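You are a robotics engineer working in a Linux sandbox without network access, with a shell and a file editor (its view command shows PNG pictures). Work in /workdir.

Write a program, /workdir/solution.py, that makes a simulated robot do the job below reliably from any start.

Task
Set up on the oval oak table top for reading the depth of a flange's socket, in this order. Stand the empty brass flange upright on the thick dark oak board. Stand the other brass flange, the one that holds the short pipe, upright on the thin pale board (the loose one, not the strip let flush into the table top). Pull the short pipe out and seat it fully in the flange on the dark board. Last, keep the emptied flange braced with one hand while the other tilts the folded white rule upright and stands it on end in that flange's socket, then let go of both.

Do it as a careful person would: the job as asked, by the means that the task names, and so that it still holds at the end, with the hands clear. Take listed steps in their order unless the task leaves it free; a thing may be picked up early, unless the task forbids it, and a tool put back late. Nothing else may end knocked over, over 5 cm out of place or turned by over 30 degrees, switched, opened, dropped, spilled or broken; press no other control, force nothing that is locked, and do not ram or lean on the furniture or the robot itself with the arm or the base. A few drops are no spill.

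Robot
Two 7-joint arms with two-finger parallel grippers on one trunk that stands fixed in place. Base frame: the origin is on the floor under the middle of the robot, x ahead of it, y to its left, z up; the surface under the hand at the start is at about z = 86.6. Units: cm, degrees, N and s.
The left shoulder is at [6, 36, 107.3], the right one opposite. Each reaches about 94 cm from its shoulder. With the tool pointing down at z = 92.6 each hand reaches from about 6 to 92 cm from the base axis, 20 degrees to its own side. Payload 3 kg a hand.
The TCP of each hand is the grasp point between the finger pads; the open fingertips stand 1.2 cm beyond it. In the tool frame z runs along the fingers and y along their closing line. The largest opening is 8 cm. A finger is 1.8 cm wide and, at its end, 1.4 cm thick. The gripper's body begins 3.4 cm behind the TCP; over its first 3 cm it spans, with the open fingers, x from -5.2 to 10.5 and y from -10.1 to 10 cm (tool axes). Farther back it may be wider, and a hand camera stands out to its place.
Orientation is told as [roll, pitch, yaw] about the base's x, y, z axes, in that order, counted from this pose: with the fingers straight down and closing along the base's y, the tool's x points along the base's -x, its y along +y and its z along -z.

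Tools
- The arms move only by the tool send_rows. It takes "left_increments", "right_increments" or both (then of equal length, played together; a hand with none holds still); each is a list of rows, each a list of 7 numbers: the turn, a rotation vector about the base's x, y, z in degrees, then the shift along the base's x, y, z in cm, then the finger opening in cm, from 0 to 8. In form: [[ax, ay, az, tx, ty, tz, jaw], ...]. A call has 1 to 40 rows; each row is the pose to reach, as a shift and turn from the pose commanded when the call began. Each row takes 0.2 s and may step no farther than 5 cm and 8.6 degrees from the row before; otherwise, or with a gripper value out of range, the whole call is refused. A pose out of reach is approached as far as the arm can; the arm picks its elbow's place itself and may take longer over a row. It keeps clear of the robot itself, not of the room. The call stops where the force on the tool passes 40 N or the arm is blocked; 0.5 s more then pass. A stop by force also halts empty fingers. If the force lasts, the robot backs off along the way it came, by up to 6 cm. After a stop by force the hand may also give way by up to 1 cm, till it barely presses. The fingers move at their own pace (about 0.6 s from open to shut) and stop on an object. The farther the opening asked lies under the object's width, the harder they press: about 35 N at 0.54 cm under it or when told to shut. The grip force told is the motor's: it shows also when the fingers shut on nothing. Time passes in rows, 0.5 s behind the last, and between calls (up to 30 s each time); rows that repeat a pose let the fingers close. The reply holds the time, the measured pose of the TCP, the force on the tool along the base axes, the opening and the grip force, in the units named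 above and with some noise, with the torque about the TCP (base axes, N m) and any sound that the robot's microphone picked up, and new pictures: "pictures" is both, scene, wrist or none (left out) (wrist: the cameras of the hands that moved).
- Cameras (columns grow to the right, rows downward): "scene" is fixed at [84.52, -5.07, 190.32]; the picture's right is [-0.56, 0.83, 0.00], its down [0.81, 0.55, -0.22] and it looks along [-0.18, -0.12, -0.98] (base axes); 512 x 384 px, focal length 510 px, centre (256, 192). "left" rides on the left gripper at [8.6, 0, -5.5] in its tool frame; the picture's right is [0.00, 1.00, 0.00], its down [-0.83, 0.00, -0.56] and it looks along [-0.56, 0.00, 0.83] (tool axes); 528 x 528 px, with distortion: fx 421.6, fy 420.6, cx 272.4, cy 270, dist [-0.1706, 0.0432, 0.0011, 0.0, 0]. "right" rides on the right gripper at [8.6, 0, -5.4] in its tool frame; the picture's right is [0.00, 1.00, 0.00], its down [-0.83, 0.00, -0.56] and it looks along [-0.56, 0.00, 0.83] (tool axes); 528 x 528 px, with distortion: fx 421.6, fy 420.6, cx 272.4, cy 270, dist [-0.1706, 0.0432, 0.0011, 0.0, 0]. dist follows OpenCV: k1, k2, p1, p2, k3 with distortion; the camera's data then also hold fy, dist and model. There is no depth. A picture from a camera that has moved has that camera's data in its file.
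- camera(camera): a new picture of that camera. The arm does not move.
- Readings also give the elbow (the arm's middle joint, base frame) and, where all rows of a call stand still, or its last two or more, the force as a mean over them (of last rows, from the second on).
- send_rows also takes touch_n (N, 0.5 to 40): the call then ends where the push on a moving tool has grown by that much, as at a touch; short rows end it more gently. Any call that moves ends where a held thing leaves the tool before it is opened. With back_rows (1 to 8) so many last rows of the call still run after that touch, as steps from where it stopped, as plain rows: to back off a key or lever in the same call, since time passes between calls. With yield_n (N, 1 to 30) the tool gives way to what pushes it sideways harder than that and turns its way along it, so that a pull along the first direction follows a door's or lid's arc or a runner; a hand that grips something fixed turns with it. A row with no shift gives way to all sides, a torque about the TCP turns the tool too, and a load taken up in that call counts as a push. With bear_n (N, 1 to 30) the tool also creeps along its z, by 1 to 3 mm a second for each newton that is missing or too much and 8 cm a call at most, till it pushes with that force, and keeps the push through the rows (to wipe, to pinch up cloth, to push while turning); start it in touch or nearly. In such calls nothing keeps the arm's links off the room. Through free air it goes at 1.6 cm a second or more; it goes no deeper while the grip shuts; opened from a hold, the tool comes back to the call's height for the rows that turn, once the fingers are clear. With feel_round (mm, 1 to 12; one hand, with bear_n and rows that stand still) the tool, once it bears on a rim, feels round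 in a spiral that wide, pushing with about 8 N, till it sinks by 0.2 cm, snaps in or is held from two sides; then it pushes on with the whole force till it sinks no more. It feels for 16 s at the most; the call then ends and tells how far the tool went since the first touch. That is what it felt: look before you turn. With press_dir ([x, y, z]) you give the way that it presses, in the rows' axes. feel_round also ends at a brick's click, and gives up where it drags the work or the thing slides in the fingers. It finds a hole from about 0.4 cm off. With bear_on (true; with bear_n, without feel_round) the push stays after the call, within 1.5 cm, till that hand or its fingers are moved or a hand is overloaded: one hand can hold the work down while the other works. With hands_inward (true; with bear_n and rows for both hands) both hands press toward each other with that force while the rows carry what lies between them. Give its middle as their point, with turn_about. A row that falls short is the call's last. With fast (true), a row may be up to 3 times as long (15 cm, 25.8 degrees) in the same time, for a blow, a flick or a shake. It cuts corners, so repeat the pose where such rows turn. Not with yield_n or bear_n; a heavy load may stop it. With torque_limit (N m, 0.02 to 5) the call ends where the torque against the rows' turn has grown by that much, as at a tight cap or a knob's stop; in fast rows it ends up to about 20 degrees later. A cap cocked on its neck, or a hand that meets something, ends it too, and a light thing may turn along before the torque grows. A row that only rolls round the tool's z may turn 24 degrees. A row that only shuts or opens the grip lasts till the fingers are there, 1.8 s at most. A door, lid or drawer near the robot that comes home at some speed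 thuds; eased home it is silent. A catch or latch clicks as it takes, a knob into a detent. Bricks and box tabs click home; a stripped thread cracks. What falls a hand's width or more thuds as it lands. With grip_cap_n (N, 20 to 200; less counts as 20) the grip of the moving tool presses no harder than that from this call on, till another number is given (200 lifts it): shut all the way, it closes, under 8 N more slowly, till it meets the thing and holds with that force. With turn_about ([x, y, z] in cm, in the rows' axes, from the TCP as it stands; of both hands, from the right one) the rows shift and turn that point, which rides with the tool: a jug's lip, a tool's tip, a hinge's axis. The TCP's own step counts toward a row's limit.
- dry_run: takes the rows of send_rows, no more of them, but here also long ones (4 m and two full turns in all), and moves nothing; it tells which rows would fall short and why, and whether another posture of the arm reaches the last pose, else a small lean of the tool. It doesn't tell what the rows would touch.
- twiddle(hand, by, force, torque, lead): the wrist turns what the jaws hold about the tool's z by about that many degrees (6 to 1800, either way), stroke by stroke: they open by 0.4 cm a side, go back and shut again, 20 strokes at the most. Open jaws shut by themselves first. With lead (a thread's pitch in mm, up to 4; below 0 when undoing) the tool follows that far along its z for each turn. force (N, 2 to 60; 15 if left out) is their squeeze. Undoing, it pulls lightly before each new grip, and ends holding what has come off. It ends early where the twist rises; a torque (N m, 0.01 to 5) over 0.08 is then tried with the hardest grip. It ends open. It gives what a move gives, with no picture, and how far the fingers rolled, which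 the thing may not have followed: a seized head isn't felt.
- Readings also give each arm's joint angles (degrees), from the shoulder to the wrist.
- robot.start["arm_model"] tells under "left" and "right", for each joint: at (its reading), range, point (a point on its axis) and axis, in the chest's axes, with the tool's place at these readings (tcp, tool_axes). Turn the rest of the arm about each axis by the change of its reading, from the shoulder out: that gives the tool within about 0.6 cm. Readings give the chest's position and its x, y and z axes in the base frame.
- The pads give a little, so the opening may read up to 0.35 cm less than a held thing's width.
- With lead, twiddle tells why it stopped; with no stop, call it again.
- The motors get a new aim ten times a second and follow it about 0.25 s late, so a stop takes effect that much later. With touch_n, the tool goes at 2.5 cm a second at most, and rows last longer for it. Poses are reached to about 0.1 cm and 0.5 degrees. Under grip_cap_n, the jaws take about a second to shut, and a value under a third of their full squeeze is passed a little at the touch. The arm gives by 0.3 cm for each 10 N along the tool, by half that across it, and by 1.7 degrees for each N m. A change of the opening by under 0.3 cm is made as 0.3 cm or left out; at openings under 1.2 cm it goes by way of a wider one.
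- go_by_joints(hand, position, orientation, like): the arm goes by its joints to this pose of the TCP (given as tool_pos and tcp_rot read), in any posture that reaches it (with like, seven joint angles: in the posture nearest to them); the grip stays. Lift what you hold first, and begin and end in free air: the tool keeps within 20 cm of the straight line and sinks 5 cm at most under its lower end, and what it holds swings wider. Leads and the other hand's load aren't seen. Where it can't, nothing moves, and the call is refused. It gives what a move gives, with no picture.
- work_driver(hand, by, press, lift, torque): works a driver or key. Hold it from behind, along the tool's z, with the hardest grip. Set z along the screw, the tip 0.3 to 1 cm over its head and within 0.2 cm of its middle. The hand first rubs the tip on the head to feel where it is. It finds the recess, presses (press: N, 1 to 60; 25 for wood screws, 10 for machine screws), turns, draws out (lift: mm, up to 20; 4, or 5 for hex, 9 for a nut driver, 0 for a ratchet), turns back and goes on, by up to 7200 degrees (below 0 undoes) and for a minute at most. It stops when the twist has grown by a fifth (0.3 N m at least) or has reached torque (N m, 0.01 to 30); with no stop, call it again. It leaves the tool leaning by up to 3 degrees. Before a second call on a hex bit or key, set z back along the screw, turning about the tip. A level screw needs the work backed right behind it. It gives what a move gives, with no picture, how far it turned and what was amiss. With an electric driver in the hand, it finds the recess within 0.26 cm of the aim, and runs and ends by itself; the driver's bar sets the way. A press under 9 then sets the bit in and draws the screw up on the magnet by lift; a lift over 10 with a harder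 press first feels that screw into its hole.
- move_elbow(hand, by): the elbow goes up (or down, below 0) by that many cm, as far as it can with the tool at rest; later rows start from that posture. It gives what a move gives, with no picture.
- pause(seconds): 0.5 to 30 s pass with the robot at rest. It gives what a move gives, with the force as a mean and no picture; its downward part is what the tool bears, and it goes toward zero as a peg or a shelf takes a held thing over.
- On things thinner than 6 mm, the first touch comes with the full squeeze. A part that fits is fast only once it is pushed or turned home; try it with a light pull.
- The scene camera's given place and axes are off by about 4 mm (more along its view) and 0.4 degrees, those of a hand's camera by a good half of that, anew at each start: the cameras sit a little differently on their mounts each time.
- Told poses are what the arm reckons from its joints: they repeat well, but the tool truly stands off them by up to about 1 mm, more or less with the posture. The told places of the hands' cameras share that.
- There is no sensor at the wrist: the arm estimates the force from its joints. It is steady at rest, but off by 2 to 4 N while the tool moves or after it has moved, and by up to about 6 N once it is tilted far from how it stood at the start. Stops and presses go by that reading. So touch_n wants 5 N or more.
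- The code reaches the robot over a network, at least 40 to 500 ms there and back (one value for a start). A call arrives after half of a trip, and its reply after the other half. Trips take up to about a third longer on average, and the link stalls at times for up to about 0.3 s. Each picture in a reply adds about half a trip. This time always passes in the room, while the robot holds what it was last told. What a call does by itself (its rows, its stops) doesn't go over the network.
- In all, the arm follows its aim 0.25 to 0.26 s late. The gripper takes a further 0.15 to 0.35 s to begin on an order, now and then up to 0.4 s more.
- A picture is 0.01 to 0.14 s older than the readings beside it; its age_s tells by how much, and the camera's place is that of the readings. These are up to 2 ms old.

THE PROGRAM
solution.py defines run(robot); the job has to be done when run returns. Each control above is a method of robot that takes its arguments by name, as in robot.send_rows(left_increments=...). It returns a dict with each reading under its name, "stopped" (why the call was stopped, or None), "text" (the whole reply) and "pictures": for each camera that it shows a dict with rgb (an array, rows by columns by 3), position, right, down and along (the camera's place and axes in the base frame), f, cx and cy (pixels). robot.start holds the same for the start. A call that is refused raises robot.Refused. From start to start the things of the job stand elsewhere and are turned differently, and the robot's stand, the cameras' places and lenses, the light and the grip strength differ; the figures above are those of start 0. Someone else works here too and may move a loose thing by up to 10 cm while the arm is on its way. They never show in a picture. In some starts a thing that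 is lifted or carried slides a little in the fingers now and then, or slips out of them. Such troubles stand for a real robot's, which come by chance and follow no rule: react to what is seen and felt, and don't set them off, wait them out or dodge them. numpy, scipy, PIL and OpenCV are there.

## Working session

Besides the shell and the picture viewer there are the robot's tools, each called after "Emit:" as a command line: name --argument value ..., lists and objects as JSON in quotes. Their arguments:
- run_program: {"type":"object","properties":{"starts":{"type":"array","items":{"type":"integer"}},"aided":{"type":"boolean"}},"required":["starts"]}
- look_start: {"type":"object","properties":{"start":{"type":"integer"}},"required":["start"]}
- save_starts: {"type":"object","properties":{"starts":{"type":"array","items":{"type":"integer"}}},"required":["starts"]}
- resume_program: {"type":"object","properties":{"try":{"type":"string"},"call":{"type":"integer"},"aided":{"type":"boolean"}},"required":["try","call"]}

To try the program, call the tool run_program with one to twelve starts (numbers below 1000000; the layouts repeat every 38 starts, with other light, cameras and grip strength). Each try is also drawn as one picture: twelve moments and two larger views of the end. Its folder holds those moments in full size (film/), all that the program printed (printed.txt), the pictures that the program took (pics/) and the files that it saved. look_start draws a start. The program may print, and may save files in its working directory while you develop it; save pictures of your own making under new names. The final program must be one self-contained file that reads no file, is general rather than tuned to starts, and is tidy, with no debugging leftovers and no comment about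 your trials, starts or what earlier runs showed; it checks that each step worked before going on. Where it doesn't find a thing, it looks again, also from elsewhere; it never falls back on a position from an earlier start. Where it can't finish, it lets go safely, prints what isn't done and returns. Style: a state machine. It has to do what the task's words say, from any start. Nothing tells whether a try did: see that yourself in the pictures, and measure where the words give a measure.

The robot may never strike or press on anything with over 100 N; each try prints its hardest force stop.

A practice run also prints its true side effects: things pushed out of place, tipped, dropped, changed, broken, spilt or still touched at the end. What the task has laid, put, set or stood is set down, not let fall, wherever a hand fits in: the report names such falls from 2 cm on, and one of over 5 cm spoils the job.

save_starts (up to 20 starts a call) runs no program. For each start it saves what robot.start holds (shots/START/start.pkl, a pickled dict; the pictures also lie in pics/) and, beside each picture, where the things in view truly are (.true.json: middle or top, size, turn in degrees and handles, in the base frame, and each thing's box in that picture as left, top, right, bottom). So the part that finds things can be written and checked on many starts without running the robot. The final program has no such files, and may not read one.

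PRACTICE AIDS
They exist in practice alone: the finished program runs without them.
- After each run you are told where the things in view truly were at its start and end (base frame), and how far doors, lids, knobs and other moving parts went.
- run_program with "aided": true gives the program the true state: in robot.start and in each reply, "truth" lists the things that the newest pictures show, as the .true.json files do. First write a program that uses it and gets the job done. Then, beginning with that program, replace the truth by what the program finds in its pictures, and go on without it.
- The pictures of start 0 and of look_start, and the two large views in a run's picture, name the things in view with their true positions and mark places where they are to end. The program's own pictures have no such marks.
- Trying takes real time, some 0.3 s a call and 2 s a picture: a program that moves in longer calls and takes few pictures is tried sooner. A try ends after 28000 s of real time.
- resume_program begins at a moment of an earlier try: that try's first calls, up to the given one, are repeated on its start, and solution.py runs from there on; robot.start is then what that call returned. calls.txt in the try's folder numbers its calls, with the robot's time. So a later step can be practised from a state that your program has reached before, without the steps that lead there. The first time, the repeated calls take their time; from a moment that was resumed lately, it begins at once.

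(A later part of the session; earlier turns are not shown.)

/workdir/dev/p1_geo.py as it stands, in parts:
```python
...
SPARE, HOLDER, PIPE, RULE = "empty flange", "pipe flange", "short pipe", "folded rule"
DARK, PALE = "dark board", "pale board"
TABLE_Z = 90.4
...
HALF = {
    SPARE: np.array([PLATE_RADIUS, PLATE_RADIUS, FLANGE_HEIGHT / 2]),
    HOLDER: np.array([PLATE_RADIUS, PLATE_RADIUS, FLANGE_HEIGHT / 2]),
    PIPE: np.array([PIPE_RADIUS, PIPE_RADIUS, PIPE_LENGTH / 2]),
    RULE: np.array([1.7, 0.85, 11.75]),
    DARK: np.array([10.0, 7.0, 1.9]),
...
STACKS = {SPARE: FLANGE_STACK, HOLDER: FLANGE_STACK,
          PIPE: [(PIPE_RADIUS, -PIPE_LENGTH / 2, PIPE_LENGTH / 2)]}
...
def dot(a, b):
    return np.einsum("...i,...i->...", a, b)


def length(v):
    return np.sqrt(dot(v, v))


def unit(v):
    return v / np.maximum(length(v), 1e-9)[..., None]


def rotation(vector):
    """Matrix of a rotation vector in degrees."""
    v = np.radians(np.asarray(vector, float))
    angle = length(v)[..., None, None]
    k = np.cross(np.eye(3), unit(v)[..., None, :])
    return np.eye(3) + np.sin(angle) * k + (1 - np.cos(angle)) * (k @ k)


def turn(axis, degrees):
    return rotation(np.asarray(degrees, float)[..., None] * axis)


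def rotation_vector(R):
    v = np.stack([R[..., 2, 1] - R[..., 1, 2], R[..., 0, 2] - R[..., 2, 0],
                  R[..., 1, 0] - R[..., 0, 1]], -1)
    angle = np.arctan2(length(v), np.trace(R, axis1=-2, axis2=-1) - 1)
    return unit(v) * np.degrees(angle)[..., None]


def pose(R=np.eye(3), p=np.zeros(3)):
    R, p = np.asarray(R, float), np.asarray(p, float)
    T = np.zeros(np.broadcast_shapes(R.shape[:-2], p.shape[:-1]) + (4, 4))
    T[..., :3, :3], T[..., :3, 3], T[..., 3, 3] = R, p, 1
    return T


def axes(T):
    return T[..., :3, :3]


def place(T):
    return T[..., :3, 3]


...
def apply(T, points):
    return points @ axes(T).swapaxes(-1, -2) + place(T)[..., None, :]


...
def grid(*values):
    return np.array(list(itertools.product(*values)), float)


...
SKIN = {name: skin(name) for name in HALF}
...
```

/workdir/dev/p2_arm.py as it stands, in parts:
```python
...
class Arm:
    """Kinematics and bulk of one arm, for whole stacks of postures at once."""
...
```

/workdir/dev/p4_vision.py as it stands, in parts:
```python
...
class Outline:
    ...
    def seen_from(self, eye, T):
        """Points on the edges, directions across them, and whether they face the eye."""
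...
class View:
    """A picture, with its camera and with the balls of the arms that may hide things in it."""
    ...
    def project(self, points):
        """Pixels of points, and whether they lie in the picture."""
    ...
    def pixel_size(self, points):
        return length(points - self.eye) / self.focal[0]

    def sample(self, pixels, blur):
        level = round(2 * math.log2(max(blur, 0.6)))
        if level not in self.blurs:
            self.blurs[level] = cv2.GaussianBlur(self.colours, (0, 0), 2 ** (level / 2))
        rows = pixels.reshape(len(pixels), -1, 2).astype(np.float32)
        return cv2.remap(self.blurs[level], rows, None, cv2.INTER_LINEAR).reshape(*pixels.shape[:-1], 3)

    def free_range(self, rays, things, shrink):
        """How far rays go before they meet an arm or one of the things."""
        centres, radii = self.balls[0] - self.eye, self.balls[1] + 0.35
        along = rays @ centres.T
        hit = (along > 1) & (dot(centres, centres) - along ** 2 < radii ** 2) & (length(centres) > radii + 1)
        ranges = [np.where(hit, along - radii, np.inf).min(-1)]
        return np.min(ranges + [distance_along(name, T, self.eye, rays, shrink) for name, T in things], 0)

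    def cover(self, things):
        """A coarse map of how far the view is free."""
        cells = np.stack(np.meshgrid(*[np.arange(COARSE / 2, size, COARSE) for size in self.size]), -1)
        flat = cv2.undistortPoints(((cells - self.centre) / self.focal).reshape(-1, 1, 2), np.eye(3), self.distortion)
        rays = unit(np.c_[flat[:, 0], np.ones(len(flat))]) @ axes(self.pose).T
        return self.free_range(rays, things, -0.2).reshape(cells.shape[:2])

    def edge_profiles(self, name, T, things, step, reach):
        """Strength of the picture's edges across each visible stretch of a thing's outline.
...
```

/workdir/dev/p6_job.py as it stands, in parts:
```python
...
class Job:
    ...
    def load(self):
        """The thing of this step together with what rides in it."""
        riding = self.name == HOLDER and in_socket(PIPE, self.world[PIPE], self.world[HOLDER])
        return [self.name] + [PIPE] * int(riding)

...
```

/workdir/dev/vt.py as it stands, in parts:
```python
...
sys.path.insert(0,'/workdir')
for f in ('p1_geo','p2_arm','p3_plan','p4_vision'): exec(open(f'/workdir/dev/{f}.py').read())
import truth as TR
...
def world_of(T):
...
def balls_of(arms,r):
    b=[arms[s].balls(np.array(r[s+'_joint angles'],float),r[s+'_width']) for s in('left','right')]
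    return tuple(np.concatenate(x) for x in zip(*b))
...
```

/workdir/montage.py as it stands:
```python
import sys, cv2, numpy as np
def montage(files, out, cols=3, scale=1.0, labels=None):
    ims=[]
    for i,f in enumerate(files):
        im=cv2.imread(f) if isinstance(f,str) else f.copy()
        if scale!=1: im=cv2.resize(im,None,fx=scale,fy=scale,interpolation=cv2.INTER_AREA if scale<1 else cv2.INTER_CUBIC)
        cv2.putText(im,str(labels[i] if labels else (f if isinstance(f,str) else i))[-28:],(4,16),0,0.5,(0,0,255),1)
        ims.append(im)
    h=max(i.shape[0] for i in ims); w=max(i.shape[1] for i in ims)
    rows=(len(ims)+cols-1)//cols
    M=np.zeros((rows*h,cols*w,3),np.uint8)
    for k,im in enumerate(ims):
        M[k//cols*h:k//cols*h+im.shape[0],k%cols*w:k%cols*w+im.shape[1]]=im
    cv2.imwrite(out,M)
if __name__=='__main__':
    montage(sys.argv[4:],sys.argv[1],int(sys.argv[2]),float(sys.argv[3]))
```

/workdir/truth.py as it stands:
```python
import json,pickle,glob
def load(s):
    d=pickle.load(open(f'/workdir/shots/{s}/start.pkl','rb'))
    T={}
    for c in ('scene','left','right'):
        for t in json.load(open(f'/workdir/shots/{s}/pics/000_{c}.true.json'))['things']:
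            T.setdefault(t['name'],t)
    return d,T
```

```bash
cd /workdir; cat > dev/p4b_eyes.py <<'E'


# ---------------------------------------------------------------- finding the things

CAMERAS = ("scene", "left", "right")
SLOTS = {name: slice(6 * i, 6 * i + 6) for i, name in enumerate([*HALF, *CAMERAS])}

# Standard deviations of poses: three shifts, then three turns.
MOUNTING = {"scene": (0.4, 0.4, 0.6, 0.4, 0.4, 0.4), "left": (0.25,) * 6, "right": (0.25,) * 6}
DRIFT = (0.02, 0.02, 0.01, 0.02, 0.02, 0.03)
RESTING = (0.8, 0.8, 0.04, 0.1, 0.1, 5.0)
LOOSE = (0.8, 0.8, 0.8, 5.0, 5.0, 5.0)

# Lightness, warmth and greenness of each thing against the table top: from, to.
BRASS = (-1.3, 0.12, 0.07), (0.3, 1.6, 0.6)
TINTS = {SPARE: BRASS, HOLDER: BRASS, PIPE: BRASS,
         DARK: ((-0.9, 0.12, -0.04), (-0.18, 0.6, 0.1)),
         PALE: ((-0.3, -0.06, -0.02), (0.12, 0.12, 0.06)),
         RULE: ((-0.55, -0.35, -0.06), (0.25, -0.04, 0.05))}

SEARCH_AREA = grid(np.arange(42, 114, 0.8), np.arange(-64, 24, 0.8))
TABLE_PATCH = grid(np.arange(64, 100, 2.0), np.arange(-44, 10, 2.0), (TABLE_Z,))
ENOUGH_EDGES = 7      # stretches that have to be in view for a verdict on a thing
GOOD_SUPPORT = 0.55   # share of them that have to lie on edges in the pictures


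@dataclass
class Belief:
    """Poses of the things and mounting errors of the cameras, with their joint covariance."""
    things: dict
    mounts: dict
    covariance: np.ndarray

    def changed(self, change, covariance):
        small = {name: pose(rotation(change[slot][3:]), change[slot][:3]) for name, slot in SLOTS.items()}
        things = {name: pose(axes(small[name]) @ axes(T), place(T) + place(small[name]))
                  for name, T in self.things.items()}
        return Belief(things, {name: T @ small[name] for name, T in self.mounts.items()}, covariance)

    def assuming(self, name, T, spread, frame=None):
        """With a thing put at T, give or take shifts along and turns about a frame's axes."""
        frame = pose(p=place(T)) if frame is None else frame
        lever = np.radians(np.cross(axes(frame).T, place(T) - place(frame)).T)
        modes = np.block([[axes(frame), lever], [np.zeros((3, 3)), axes(frame)]]) * spread
        covariance, slot = self.covariance.copy(), SLOTS[name]
        covariance[slot], covariance[:, slot] = 0, 0
        covariance[slot, slot] = modes @ modes.T
        return Belief({**self.things, name: T}, self.mounts, covariance)


@dataclass
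class Fit:
    belief: Belief
    edges: int            # stretches of the outline in view
    matched: int          # those that lie on an edge in the picture

    @property
    def support(self):
        return self.matched / (self.edges + 1)

    @property
    def good(self):
        return self.edges >= ENOUGH_EDGES and self.support >= GOOD_SUPPORT

    @property
    def merit(self):
        return self.matched - 0.5 * self.edges


def nearest_edges(offsets, strengths):
    """Where each profile has its edge, how wide its steps are, and how clear the edge is."""
    rows, count = np.arange(len(offsets)), offsets.shape[1]
    near = np.exp(-0.5 * (np.linspace(-1.5, 1.5, count)) ** 2)
    peak = np.clip(np.argmax(strengths * near, 1), 1, count - 2)
    before, at, after = (strengths[rows, peak + k] for k in (-1, 0, 1))
    step = offsets[:, 1] - offsets[:, 0]
    between = np.clip((after - before) / np.maximum(2 * (2 * at - before - after), 1e-6), -1, 1)
    clear = at ** 2 / (at ** 2 + 0.03 ** 2 + (2 * np.median(strengths, 1)) ** 2)
    return offsets[rows, peak] + between * step, step, clear


def fit_outline(name, belief, views):
    """Pull a thing's outline onto the edges in the pictures, from coarse to fine."""
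    information = np.linalg.inv(belief.covariance)
    change, result = np.zeros(len(information)), Fit(belief, 0, 0)
    for coarseness in (0.2, 0.13, 0.08, 0.05, 0.035):
        T, parts = result.belief.things[name], []
        for view in views:
            view.pose = view.told @ result.belief.mounts[view.camera]
            profiles = view.edge_profiles(name, T, result.belief.things.items(), coarseness, 6)
            if profiles is None:
                continue
            points, across, offsets, strengths = profiles
            J = np.zeros((len(points), len(change)))
            J[:, SLOTS[name]] = np.c_[across, np.radians(np.cross(points - place(T), across))]
            J[:, SLOTS[view.camera]] = -np.c_[across @ axes(view.pose),
                                              np.radians(np.cross(points - view.eye, across)) @ axes(view.pose)]
            parts.append((J, *nearest_edges(offsets, strengths)))
        if not parts:
            return Fit(belief, 0, 0)
        J, offset, step, clear = (np.concatenate(part) for part in zip(*parts))
        target, miss = offset + J @ change, offset
        for width in (4, 2.5, 1.5, 1.5):
            weight = clear / (1 + (miss / (width * step)) ** 2) ** 2 / (step ** 2 + 0.05 ** 2)
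            covariance = np.linalg.inv(information + J.T * weight @ J)
            change = covariance @ (J.T * weight @ target)
            miss = target - J @ change
        matched = (np.abs(miss) < 1.2 * step + 0.03) & (clear > 0.3)
        result = Fit(belief.changed(change, covariance), len(miss), int(matched.sum()))
    return result


def resting_poses(name, R, places, things):
    """Poses of a thing in one attitude over many places, let down onto what lies there."""
    points = SKIN[name] @ R.T
    points = points[points[:, 2] < points[:, 2].min() + 7]
    heights = np.full(len(places), TABLE_Z - points[:, 2].min())
    for board in (DARK, PALE):
        if board in things and name not in (DARK, PALE):
            T = things[board]
            near = np.flatnonzero(length(places - place(T)[:2]) < length(HALF[board]) + length(HALF[name]))
            local = (places[near, None] + points[:, :2] - place(T)[:2]) @ T[:2, :2]
            over = (np.abs(local) < HALF[board][:2] - 0.4).all(-1)
            tops = np.where(over, T[2, 3] + HALF[board][2] - points[:, 2], 0).max(-1, initial=0)
            heights[near] = np.maximum(heights[near], tops)
    return pose(R, np.c_[places, heights])


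def attitudes(name, odd):
    """The ways in which a thing usually rests, or the odd ones that a fall may leave."""
    if name in (DARK, PALE):
        table = [] if odd else grid(np.arange(0, 180, 4), (0,), (0,))
    elif name == RULE:
        table = (grid(np.arange(0, 360, 5), (70, 77, 84), (0, 90)) if odd
                 else grid(np.arange(0, 180, 3), (90,), (0, 90)))
    elif name == PIPE:
        table = (grid(np.arange(0, 360, 10), (60, 72, 82), (0,)) if odd
                 else [(0, 0, 0), *grid(np.arange(0, 180, 6), (90,), (0,))])
    else:
        table = [(0, 180, 0), *grid(np.arange(0, 360, 15), (8, 18, 28, 40, 115), (0,))] if odd else [(0, 0, 0)]
    return [turn(Z, heading) @ turn(Y, tilt) @ turn(Z, roll) for heading, tilt, roll in table]


class Search:
    """Scores very many poses of one thing by its colour and by the edges round it."""

    def __init__(self, name, things, views):
        self.name, self.things, self.maps = name, things, []
        low, high = TINTS[name]
        for view in views:
            free = view.cover([(other, T) for other, T in things.items() if other not in (DARK, PALE)])
            pixels, shown = self.visible(view, free, TABLE_PATCH)
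            if shown.sum() < 60:
                continue
            table = view.sample(pixels[shown][None], 1.5)[0]
            table = np.median(table[table[:, 0] >= np.median(table[:, 0])], 0)
            blur = 0.3 / np.median(view.pixel_size(TABLE_PATCH[shown]))
            colours = cv2.GaussianBlur(view.colours, (0, 0), blur) - table
            self.maps.append((view, free, colours, ((colours > low) & (colours < high)).all(-1)))

    @staticmethod
    def visible(view, free, points):
        pixels, inside = view.project(points)
        column, row = np.moveaxis(pixels.astype(int) // COARSE, -1, 0)
        return pixels, inside & (free[row, column] > length(points - view.eye))

    def share_of_tint(self, points):
        right, count = 0, 0
        for view, free, _, tinted in self.maps:
            pixels, shown = self.visible(view, free, points)
            column, row = np.moveaxis(np.rint(pixels).astype(int), -1, 0)
            right, count = right + (shown & tinted[row, column]).sum(-1), count + shown.sum(-1)
        return right / (count + 0.5)

    def edge_score(self, points, across):
        total, count = 0, 0
        for view, free, colours, _ in self.maps:
            pixels, shown = self.visible(view, free, np.stack([points - 0.45 * across, points + 0.45 * across]))
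            column, row = np.moveaxis(np.rint(pixels).astype(int), -1, 0)
            contrast, shown = length(colours[row[1], column[1]] - colours[row[0], column[0]]), shown.all(0)
            total, count = total + (shown * contrast / (contrast + 0.08)).sum(-1), count + shown.sum(-1)
        return total / (count + 0.4 * points.shape[-2])

    def best(self, places, odd, count):
        """The most promising poses that differ from each other."""
        poses, scores = [np.zeros((0, 4, 4))], [np.zeros(0)]
        probes = 0.6 * SKIN[self.name][::max(1, len(SKIN[self.name]) // 9)]
        if not self.maps:
            return []
        column = np.c_[places, np.full(len(places), TABLE_Z)][:, None] + grid((-2, 0, 2), (-2, 0, 2), (1, 4))
        places = places[self.share_of_tint(column) > 0.08]
        for R in attitudes(self.name, odd):
            T = resting_poses(self.name, R, places, self.things)
            tint = self.share_of_tint(apply(T, probes))
            T, tint = T[tint > 0.45], tint[tint > 0.45]
            points, across, facing = OUTLINES[self.name].seen_from(100 * Z, pose(R))
            keep = facing.all(1)
            poses.append(T)
            scores.append(np.minimum(tint, 0.8) * self.edge_score(
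                place(T)[:, None] + points[keep].mean(1), across[keep].mean(1)))
        poses, scores, chosen = np.concatenate(poses), np.concatenate(scores), []
        ends = apply(poses, HALF[self.name] * np.array([Z, -Z] if self.name not in (DARK, PALE) else [X, -X]))
        while len(chosen) < count and scores.max(initial=0) > 0:
            i = np.argmax(scores)
            chosen.append((poses[i], scores[i]))
            apart = np.minimum(length(ends - ends[i]).max(1), length(ends - ends[i, ::-1]).max(1))
            scores[apart < 1.5] = 0
        return chosen
E
sed -i "s/'p3_plan','p4_vision'/'p3_plan','p4_vision','p4b_eyes'/" dev/vt.py
cat > /tmp/a.py <<'E'
exec(open('/workdir/dev/vt.py').read())
def fresh():
    sp=np.concatenate([LOOSE]*6+[MOUNTING[c] for c in CAMERAS])
    return Belief({}, {c:np.eye(4) for c in CAMERAS}, np.diag(sp**2))
for s in map(int,sys.argv[1:]):
    d,T=TR.load(s); W=world_of(T); arms={k:Arm(k,d) for k in('left','right')}
    views=[View(cam,pic,balls_of(arms,d)) for cam,pic in d['pictures'].items()]
    b=fresh(); print('start',s)
    for n in (SPARE,HOLDER,DARK,PALE,RULE):
        t=time.time()
        for v in views: v.pose=v.told@b.mounts[v.camera]
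        c=Search(n,b.things,views).best(SEARCH_AREA,False,5); t1=time.time()-t
        fits=[fit_outline(n,b.assuming(n,T,RESTING),views) for T,_ in c]
        err=lambda T: min(length(place(T)-place(W[k])) for k in ((SPARE,HOLDER) if n in STACKS else (n,)))
        print('  %-12s %.1f %.1f'%(n,t1,time.time()-t),' | '.join('%.2f e%.1f>%.2f %d/%d'%(sc,err(T),err(f.belief.things[n]),f.matched,f.edges) for (T,sc),f in zip(c,fits)))
        if fits: b=max(fits,key=lambda f:f.merit).belief
E
python3 /tmp/a.py 0 1 2 5 10 17 33
```

```text
start 0
  empty flange 0.5 0.7 0.50 e0.8>0.27 43/63 | 0.48 e0.5>0.15 43/80 | 0.43 e1.3>0.17 41/80 | 0.42 e1.0>0.08 43/63 | 0.41 e1.4>0.35 44/63
  pipe flange  0.4 0.6 0.48 e0.5>0.22 44/80 | 0.42 e1.3>0.34 45/78 | 0.39 e1.6>0.81 18/79 | 0.39 e2.2>1.21 22/74 | 0.38 e2.9>2.53 19/74
  dark board   1.5 1.8 0.52 e0.4>0.17 56/60 | 0.42 e0.8>0.24 56/60 | 0.40 e1.0>0.17 56/60 | 0.40 e1.1>0.12 56/60 | 0.39 e0.5>0.23 56/60
  pale board   9.1 9.2 0.40 e0.5>0.14 44/47 | 0.39 e23.6>23.42 13/44 | 0.39 e23.6>23.80 11/38 | 0.38 e21.8>22.28 13/37 | 0.38 e20.0>20.54 8/31
  folded rule  10.3 10.4 0.49 e1.8>1.67 38/56 | 0.47 e1.1>0.23 41/56 | 0.46 e3.6>3.43 36/56 | 0.45 e1.1>0.88 15/56 | 0.44 e6.5>6.64 34/51
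start 1
  empty flange 0.2 0.4 0.50 e0.4>0.24 47/75 | 0.46 e0.6>0.13 33/67 | 0.43 e1.3>0.35 33/65 | 0.41 e2.1>1.91 21/69 | 0.41 e1.2>0.29 32/65
  pipe flange  0.2 0.4 0.47 e0.6>0.16 36/67 | 0.42 e1.2>0.20 35/68 | 0.40 e2.1>1.24 20/59 | 0.39 e1.8>0.29 32/66 | 0.39 e2.4>1.79 12/59
  dark board   1.0 1.1 0.50 e0.2>0.17 51/55 | 0.42 e0.6>0.13 50/55 | 0.40 e0.6>0.13 51/55 | 0.39 e1.4>0.09 51/55 | 0.37 e1.6>1.68 37/60
  pale board   6.6 6.7 0.41 e0.5>0.08 50/51 | 0.38 e18.6>18.52 14/43 | 0.37 e18.0>18.60 14/42 | 0.37 e22.6>22.72 13/48 | 0.37 e22.6>23.11 16/47
  folded rule  8.2 8.3 0.48 e0.4>0.21 39/52 | 0.46 e2.1>2.83 32/50 | 0.44 e5.5>5.58 28/49 | 0.42 e7.2>7.21 24/50 | 0.41 e8.8>8.74 28/53
start 2
  empty flange 0.4 0.6 0.47 e0.8>0.70 30/49 | 0.46 e0.5>0.29 37/53 | 0.42 e1.0>0.71 31/49 | 0.40 e1.2>0.80 15/50 | 0.39 e2.3>0.71 34/54
  pipe flange  0.3 0.5 0.47 e0.8>0.46 35/50 | 0.41 e1.4>0.44 27/50 | 0.40 e1.0>0.38 35/50 | 0.40 e2.0>1.24 19/48 | 0.39 e2.5>2.80 12/44
  dark board   1.3 1.5 0.50 e0.7>0.29 42/43 | 0.44 e0.6>0.33 43/43 | 0.38 e1.5>0.32 43/43 | 0.36 e1.2>0.23 42/43 | 0.36 e1.6>0.41 43/43
  pale board   5.0 5.1 0.43 e0.6>0.28 38/41 | 0.36 e24.3>24.59 13/36 | 0.36 e12.8>12.86 14/48 | 0.36 e23.2>23.00 13/37 | 0.36 e13.2>13.42 11/47
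  folded rule  11.3 11.5 0.44 e0.1>0.37 31/42 | 0.43 e1.9>1.70 23/39 | 0.42 e4.1>4.20 25/39 | 0.41 e1.5>1.42 18/42 | 0.40 e49.5>50.11 15/30
start 5
  empty flange 0.3 0.6 0.47 e0.7>0.39 32/59 | 0.44 e0.9>0.52 30/58 | 0.44 e1.2>0.36 22/56 | 0.42 e1.7>0.48 29/56 | 0.40 e2.4>0.99 30/61
  pipe flange  0.3 0.5 0.46 e0.9>0.49 35/59 | 0.39 e0.9>0.35 35/59 | 0.39 e2.2>2.52 15/55 | 0.37 e1.4>0.50 35/60 | 0.37 e2.4>1.65 20/60
  dark board   1.4 1.6 0.52 e0.4>0.20 53/54 | 0.41 e1.2>0.25 54/54 | 0.39 e0.7>0.16 53/54 | 0.39 e1.6>0.28 53/54 | 0.38 e2.4>0.26 53/54
  pale board   7.9 8.0 0.41 e0.7>0.39 49/49 | 0.38 e18.1>17.98 8/36 | 0.37 e18.1>18.26 10/34 | 0.37 e23.2>23.30 13/40 | 0.36 e21.7>21.60 13/42
  folded rule  9.9 10.1 0.51 e0.4>0.42 29/40 | 0.50 e2.1>2.17 27/38 | 0.48 e1.5>1.44 27/42 | 0.47 e3.3>2.98 26/44 | 0.47 e3.9>4.25 22/36
start 10
  empty flange 0.3 0.6 0.50 e0.2>0.18 41/62 | 0.47 e0.2>0.03 45/67 | 0.42 e1.5>0.28 37/70 | 0.40 e1.4>0.14 45/69 | 0.40 e2.0>1.90 14/62
  pipe flange  0.3 0.5 0.51 e0.2>0.17 41/63 | 0.41 e1.9>1.34 9/62 | 0.39 e1.8>0.13 38/63 | 0.38 e1.7>0.31 42/63 | 0.37 e2.4>2.98 13/63
  dark board   1.8 2.0 0.51 e0.6>0.28 60/60 | 0.44 e0.2>0.24 59/60 | 0.41 e0.8>0.20 60/60 | 0.41 e1.3>0.23 58/60 | 0.39 e1.0>0.32 58/60
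  pale board   8.3 8.5 0.38 e0.7>0.33 38/49 | 0.38 e23.4>23.14 16/41 | 0.37 e23.1>23.42 13/52 | 0.37 e23.6>24.14 13/43 | 0.37 e22.7>22.87 13/47
  folded rule  12.0 12.2 0.47 e1.7>0.52 51/60 | 0.45 e0.1>0.44 52/60 | 0.44 e3.3>3.34 45/60 | 0.43 e4.9>5.82 40/60 | 0.42 e7.3>7.24 34/60
start 17
  empty flange 0.3 0.5 0.50 e0.8>0.39 42/65 | 0.45 e0.5>0.19 36/59 | 0.41 e1.4>0.91 29/56 | 0.39 e1.9>0.57 19/60 | 0.39 e1.4>0.28 42/65
  pipe flange  0.3 0.5 0.46 e0.5>0.13 39/61 | 0.43 e1.3>0.30 35/57 | 0.39 e1.4>0.19 36/58 | 0.37 e2.0>0.30 24/62 | 0.37 e1.9>1.26 19/63
  dark board   1.6 1.8 0.49 e0.6>0.38 49/54 | 0.45 e0.7>0.37 55/60 | 0.40 e0.7>0.38 49/54 | 0.38 e1.6>0.46 49/54 | 0.38 e1.0>0.30 49/54
  pale board   6.9 7.0 0.42 e0.5>0.13 46/49 | 0.38 e12.8>12.52 9/33 | 0.37 e12.0>12.45 7/33 | 0.37 e0.6>0.17 46/49 | 0.36 e22.8>22.52 9/37
  folded rule  6.2 6.3 0.45 e0.4>0.06 42/56 | 0.45 e1.5>1.14 37/56 | 0.44 e1.8>2.27 36/56 | 0.43 e3.3>3.42 24/54 | 0.41 e1.9>1.83 13/56
start 33
  empty flange 0.3 0.4 0.48 e0.8>0.09 35/66 | 0.43 e0.6>0.26 25/57 | 0.42 e1.2>0.46 35/68 | 0.40 e1.0>0.25 33/67 | 0.40 e2.5>2.08 23/66
  pipe flange  0.2 0.3 0.45 e0.5>0.58 30/63 | 0.39 e1.2>0.61 24/63 | 0.39 e1.4>0.35 21/60 | 0.38 e2.3>0.76 32/63 | 0.36 e2.1>2.34 10/61
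  dark board   1.1 1.2 0.51 e0.4>0.23 53/57 | 0.41 e1.6>0.19 53/57 | 0.41 e1.1>0.23 53/57 | 0.40 e0.7>0.30 53/57 | 0.40 e2.0>1.80 31/56
  pale board   5.4 5.5 0.42 e0.5>0.19 45/50 | 0.36 e19.9>19.33 9/39 | 0.36 e22.8>22.74 12/41 | 0.36 e23.2>23.05 9/40 | 0.36 e0.6>0.15 45/50
  folded rule  7.3 7.4 0.49 e0.2>0.28 39/53 | 0.47 e2.1>3.12 36/59 | 0.46 e4.4>3.91 38/59 | 0.46 e7.8>7.80 27/61 | 0.42 e1.0>1.11 39/56<string>:54: RuntimeWarning: divide by zero encountered in divide
```

```bash
cd /workdir; cat >> dev/vt.py <<'E'
def fresh():
    sp=np.concatenate([LOOSE]*6+[MOUNTING[c] for c in CAMERAS])
    return Belief({}, {c:np.eye(4) for c in CAMERAS}, np.diag(sp**2))
def rect(view,rgb,name,T,W,step=0.02,reach=25):
    """profiles per stretch as colour strips"""
    points,across,shown=OUTLINES[name].seen_from(view.eye,T); rays=points-view.eye
    shown&=view.free_range(unit(rays),W.items(),0.22)>length(rays)-0.4
    o=OUTLINES[name]; sg=np.sign(dot(across,(o.a+o.b)@axes(T).T))
    off=step*np.arange(-reach,reach+1)
    px,ins=view.project(points[:,:,None]+off[:,None]*(across*sg[...,None])[:,:,None]); shown&=ins.all(-1)
    im=cv2.remap(cv2.cvtColor(rgb,cv2.COLOR_RGB2BGR),px.reshape(-1,len(off),2).astype(np.float32),None,cv2.INTER_LINEAR)
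    im[~shown.ravel()]=0
    im=cv2.resize(im,None,fx=3,fy=4,interpolation=cv2.INTER_NEAREST); im[::3,reach*3+1]=(255,0,0)
    return im
E
cat > /tmp/a.py <<'E'
exec(open('/workdir/dev/vt.py').read())
m,c,log=pickle.load(open('/workdir/runs/006_start2/log.pkl','rb'))
st={'arm_model':m,'chest position':c}; arms={s:Arm(s,st) for s in('left','right')}
b=fresh(); strips=[]; labs=[]
for i,l in enumerate(log[:21]):
    W=world_of(l['truth']); bl=balls_of(arms,l['reading'])
    views=[View(cam,l['pics'][cam],bl) for cam in CAMERAS]
    b.covariance+=np.diag(np.tile(DRIFT,9)**2)
    for n in W: b=b.assuming(n,W[n],(0.05,0.05,0.05,0.3,0.3,0.5) if n!=PIPE else (.1,.1,.05,1,1,1))
    s=''
    for n in (SPARE,HOLDER,DARK,PIPE,PALE,RULE):
        f=fit_outline(n,b,views); s+=' %s %d/%d'%(n[:7],f.matched,f.edges)
        if f.support>0.45: b=f.belief
    print(i,s,place(b.mounts['right']),rotation_vector(axes(b.mounts['right'])),place(b.mounts['left']))
    for v in views:
        v.pose=v.told@b.mounts[v.camera]
        for n in (SPARE,HOLDER,PIPE):
            if (i,v.camera,n) in [(4,'right',SPARE),(8,'right',SPARE),(9,'right',HOLDER),(19,'left',HOLDER),(20,'left',HOLDER),(16,'right',SPARE),(3,'right',SPARE),(3,'scene',SPARE),(9,'right',PIPE),(14,'right',PIPE),(16,'right',PIPE),(11,'right',PIPE)]:
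                strips.append(rect(v,l['pics'][v.camera]['rgb'],n,b.things[n],b.things)); labs.append(f'{i}{v.camera[0]} {n[:6]}')
montage(strips,'/workdir/view/m.png',12,1,labs)
E
python3 /tmp/a.py
```

```text
0  empty f 64/91 pipe fl 46/65 dark bo 64/65 short p 31/53 pale bo 58/71 folded  51/67 [-0.21  0.27 -0.45] [-0.24 -0.13  0.13] [-0.13  0.03 -0.06]
1  empty f 63/81 pipe fl 47/68 dark bo 46/47 short p 32/53 pale bo 34/46 folded  16/17 [-0.2   0.49 -0.45] [-0.03 -0.15  0.09] [-0.11  0.05 -0.07]
2  empty f 30/36 pipe fl 33/52 dark bo 29/30 short p 27/44 pale bo 30/40 folded  6/8 [-0.2   0.49 -0.44] [-0.04 -0.15  0.1 ] [-0.12  0.08 -0.06]
3  empty f 66/91 pipe fl 44/63 dark bo 64/65 short p 32/55 pale bo 59/71 folded  52/67 [-0.2   0.48 -0.46] [-0.04 -0.13  0.09] [-0.1   0.06 -0.06]
4  empty f 61/81 pipe fl 50/68 dark bo 44/48 short p 32/52 pale bo 34/47 folded  16/17 [-0.21  0.52 -0.45] [-0.02 -0.12  0.09] [-0.1   0.06 -0.06]
5  empty f 27/34 pipe fl 35/52 dark bo 29/31 short p 27/44 pale bo 30/39 folded  8/9 [-0.22  0.53 -0.44] [-0.02 -0.12  0.1 ] [-0.12  0.07 -0.06]
6  empty f 25/26 pipe fl 39/52 dark bo 34/38 short p 26/44 pale bo 35/48 folded  22/28 [-0.22  0.55 -0.43] [-0.02 -0.12  0.1 ] [-0.11  0.09 -0.07]
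7  empty f 21/27 pipe fl 36/52 dark bo 32/38 short p 27/44 pale bo 35/48 folded  23/29 [-0.21  0.54 -0.42] [-0.02 -0.12  0.1 ] [-0.1   0.1  -0.07]
8  empty f 42/60 pipe fl 38/52 dark bo 47/52 short p 28/44 pale bo 36/48 folded  31/39 [-0.2   0.56 -0.43] [-0.03 -0.12  0.1 ] [-0.09  0.11 -0.07]
9  empty f 19/40 pipe fl 38/68 dark bo 24/25 short p 35/66 pale bo 11/19 folded  22/29 [-0.21  0.54 -0.44] [-0.02 -0.12  0.1 ] [-0.08  0.1  -0.07]
10  empty f 17/35 pipe fl 20/30 dark bo 24/24 short p 20/46 pale bo 12/20 folded  18/25 [-0.21  0.55 -0.44] [-0.02 -0.12  0.1 ] [-0.09  0.11 -0.07]
11  empty f 19/42 pipe fl 26/37 dark bo 52/52 short p 19/46 pale bo 24/33 folded  15/21 [-0.23  0.54 -0.43] [-0.03 -0.17  0.03] [-0.06  0.11 -0.07]
12  empty f 20/42 pipe fl 28/34 dark bo 48/48 short p 21/43 pale bo 18/25 folded  14/20 [-0.25  0.5  -0.43] [-0.05 -0.18  0.02] [-0.05  0.09 -0.07]
13  empty f 20/44 pipe fl 52/66 dark bo 52/52 short p 32/59 pale bo 33/45 folded  36/44 [-0.26  0.45 -0.44] [-0.04 -0.19  0.06] [-0.03  0.1  -0.07]
14  empty f 20/42 pipe fl 47/69 dark bo 42/43 short p 37/60 pale bo 30/42 folded  23/30 [-0.24  0.47 -0.43] [-0.06 -0.17  0.06] [-0.02  0.1  -0.06]
15  empty f 20/42 pipe fl 38/50 dark bo 35/35 short p 7/12 pale bo 29/38 folded  19/26 [-0.23  0.49 -0.43] [-0.06 -0.17  0.07] [-0.01  0.1  -0.06]
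16  empty f 26/44 pipe fl 42/61 dark bo 40/43 short p 12/13 pale bo 21/31 folded  29/36 [-0.21  0.51 -0.42] [-0.08 -0.17  0.08] [ 0.02  0.12 -0.07]
17  empty f 26/39 pipe fl 45/61 dark bo 39/42 short p 3/3 pale bo 22/31 folded  24/29 [-0.22  0.53 -0.43] [-0.09 -0.17  0.08] [ 0.03  0.13 -0.07]
18  empty f 37/56 pipe fl 44/61 dark bo 43/50 short p 29/43 pale bo 21/31 folded  31/39 [-0.2   0.54 -0.42] [-0.11 -0.15  0.1 ] [ 0.05  0.14 -0.08]
19  empty f 32/51 pipe fl 69/90 dark bo 38/41 short p 27/44 pale bo 39/48 folded  64/84 [-0.21  0.53 -0.42] [-0.01 -0.13  0.11] [ 0.05  0.1  -0.04]
20  empty f 20/28 pipe fl 46/57 dark bo 17/18 short p 11/22 pale bo 7/23 folded  53/64 [-0.22  0.53 -0.43] [-0.02 -0.13  0.1 ] [ 0.06  0.08 -0.03]
```

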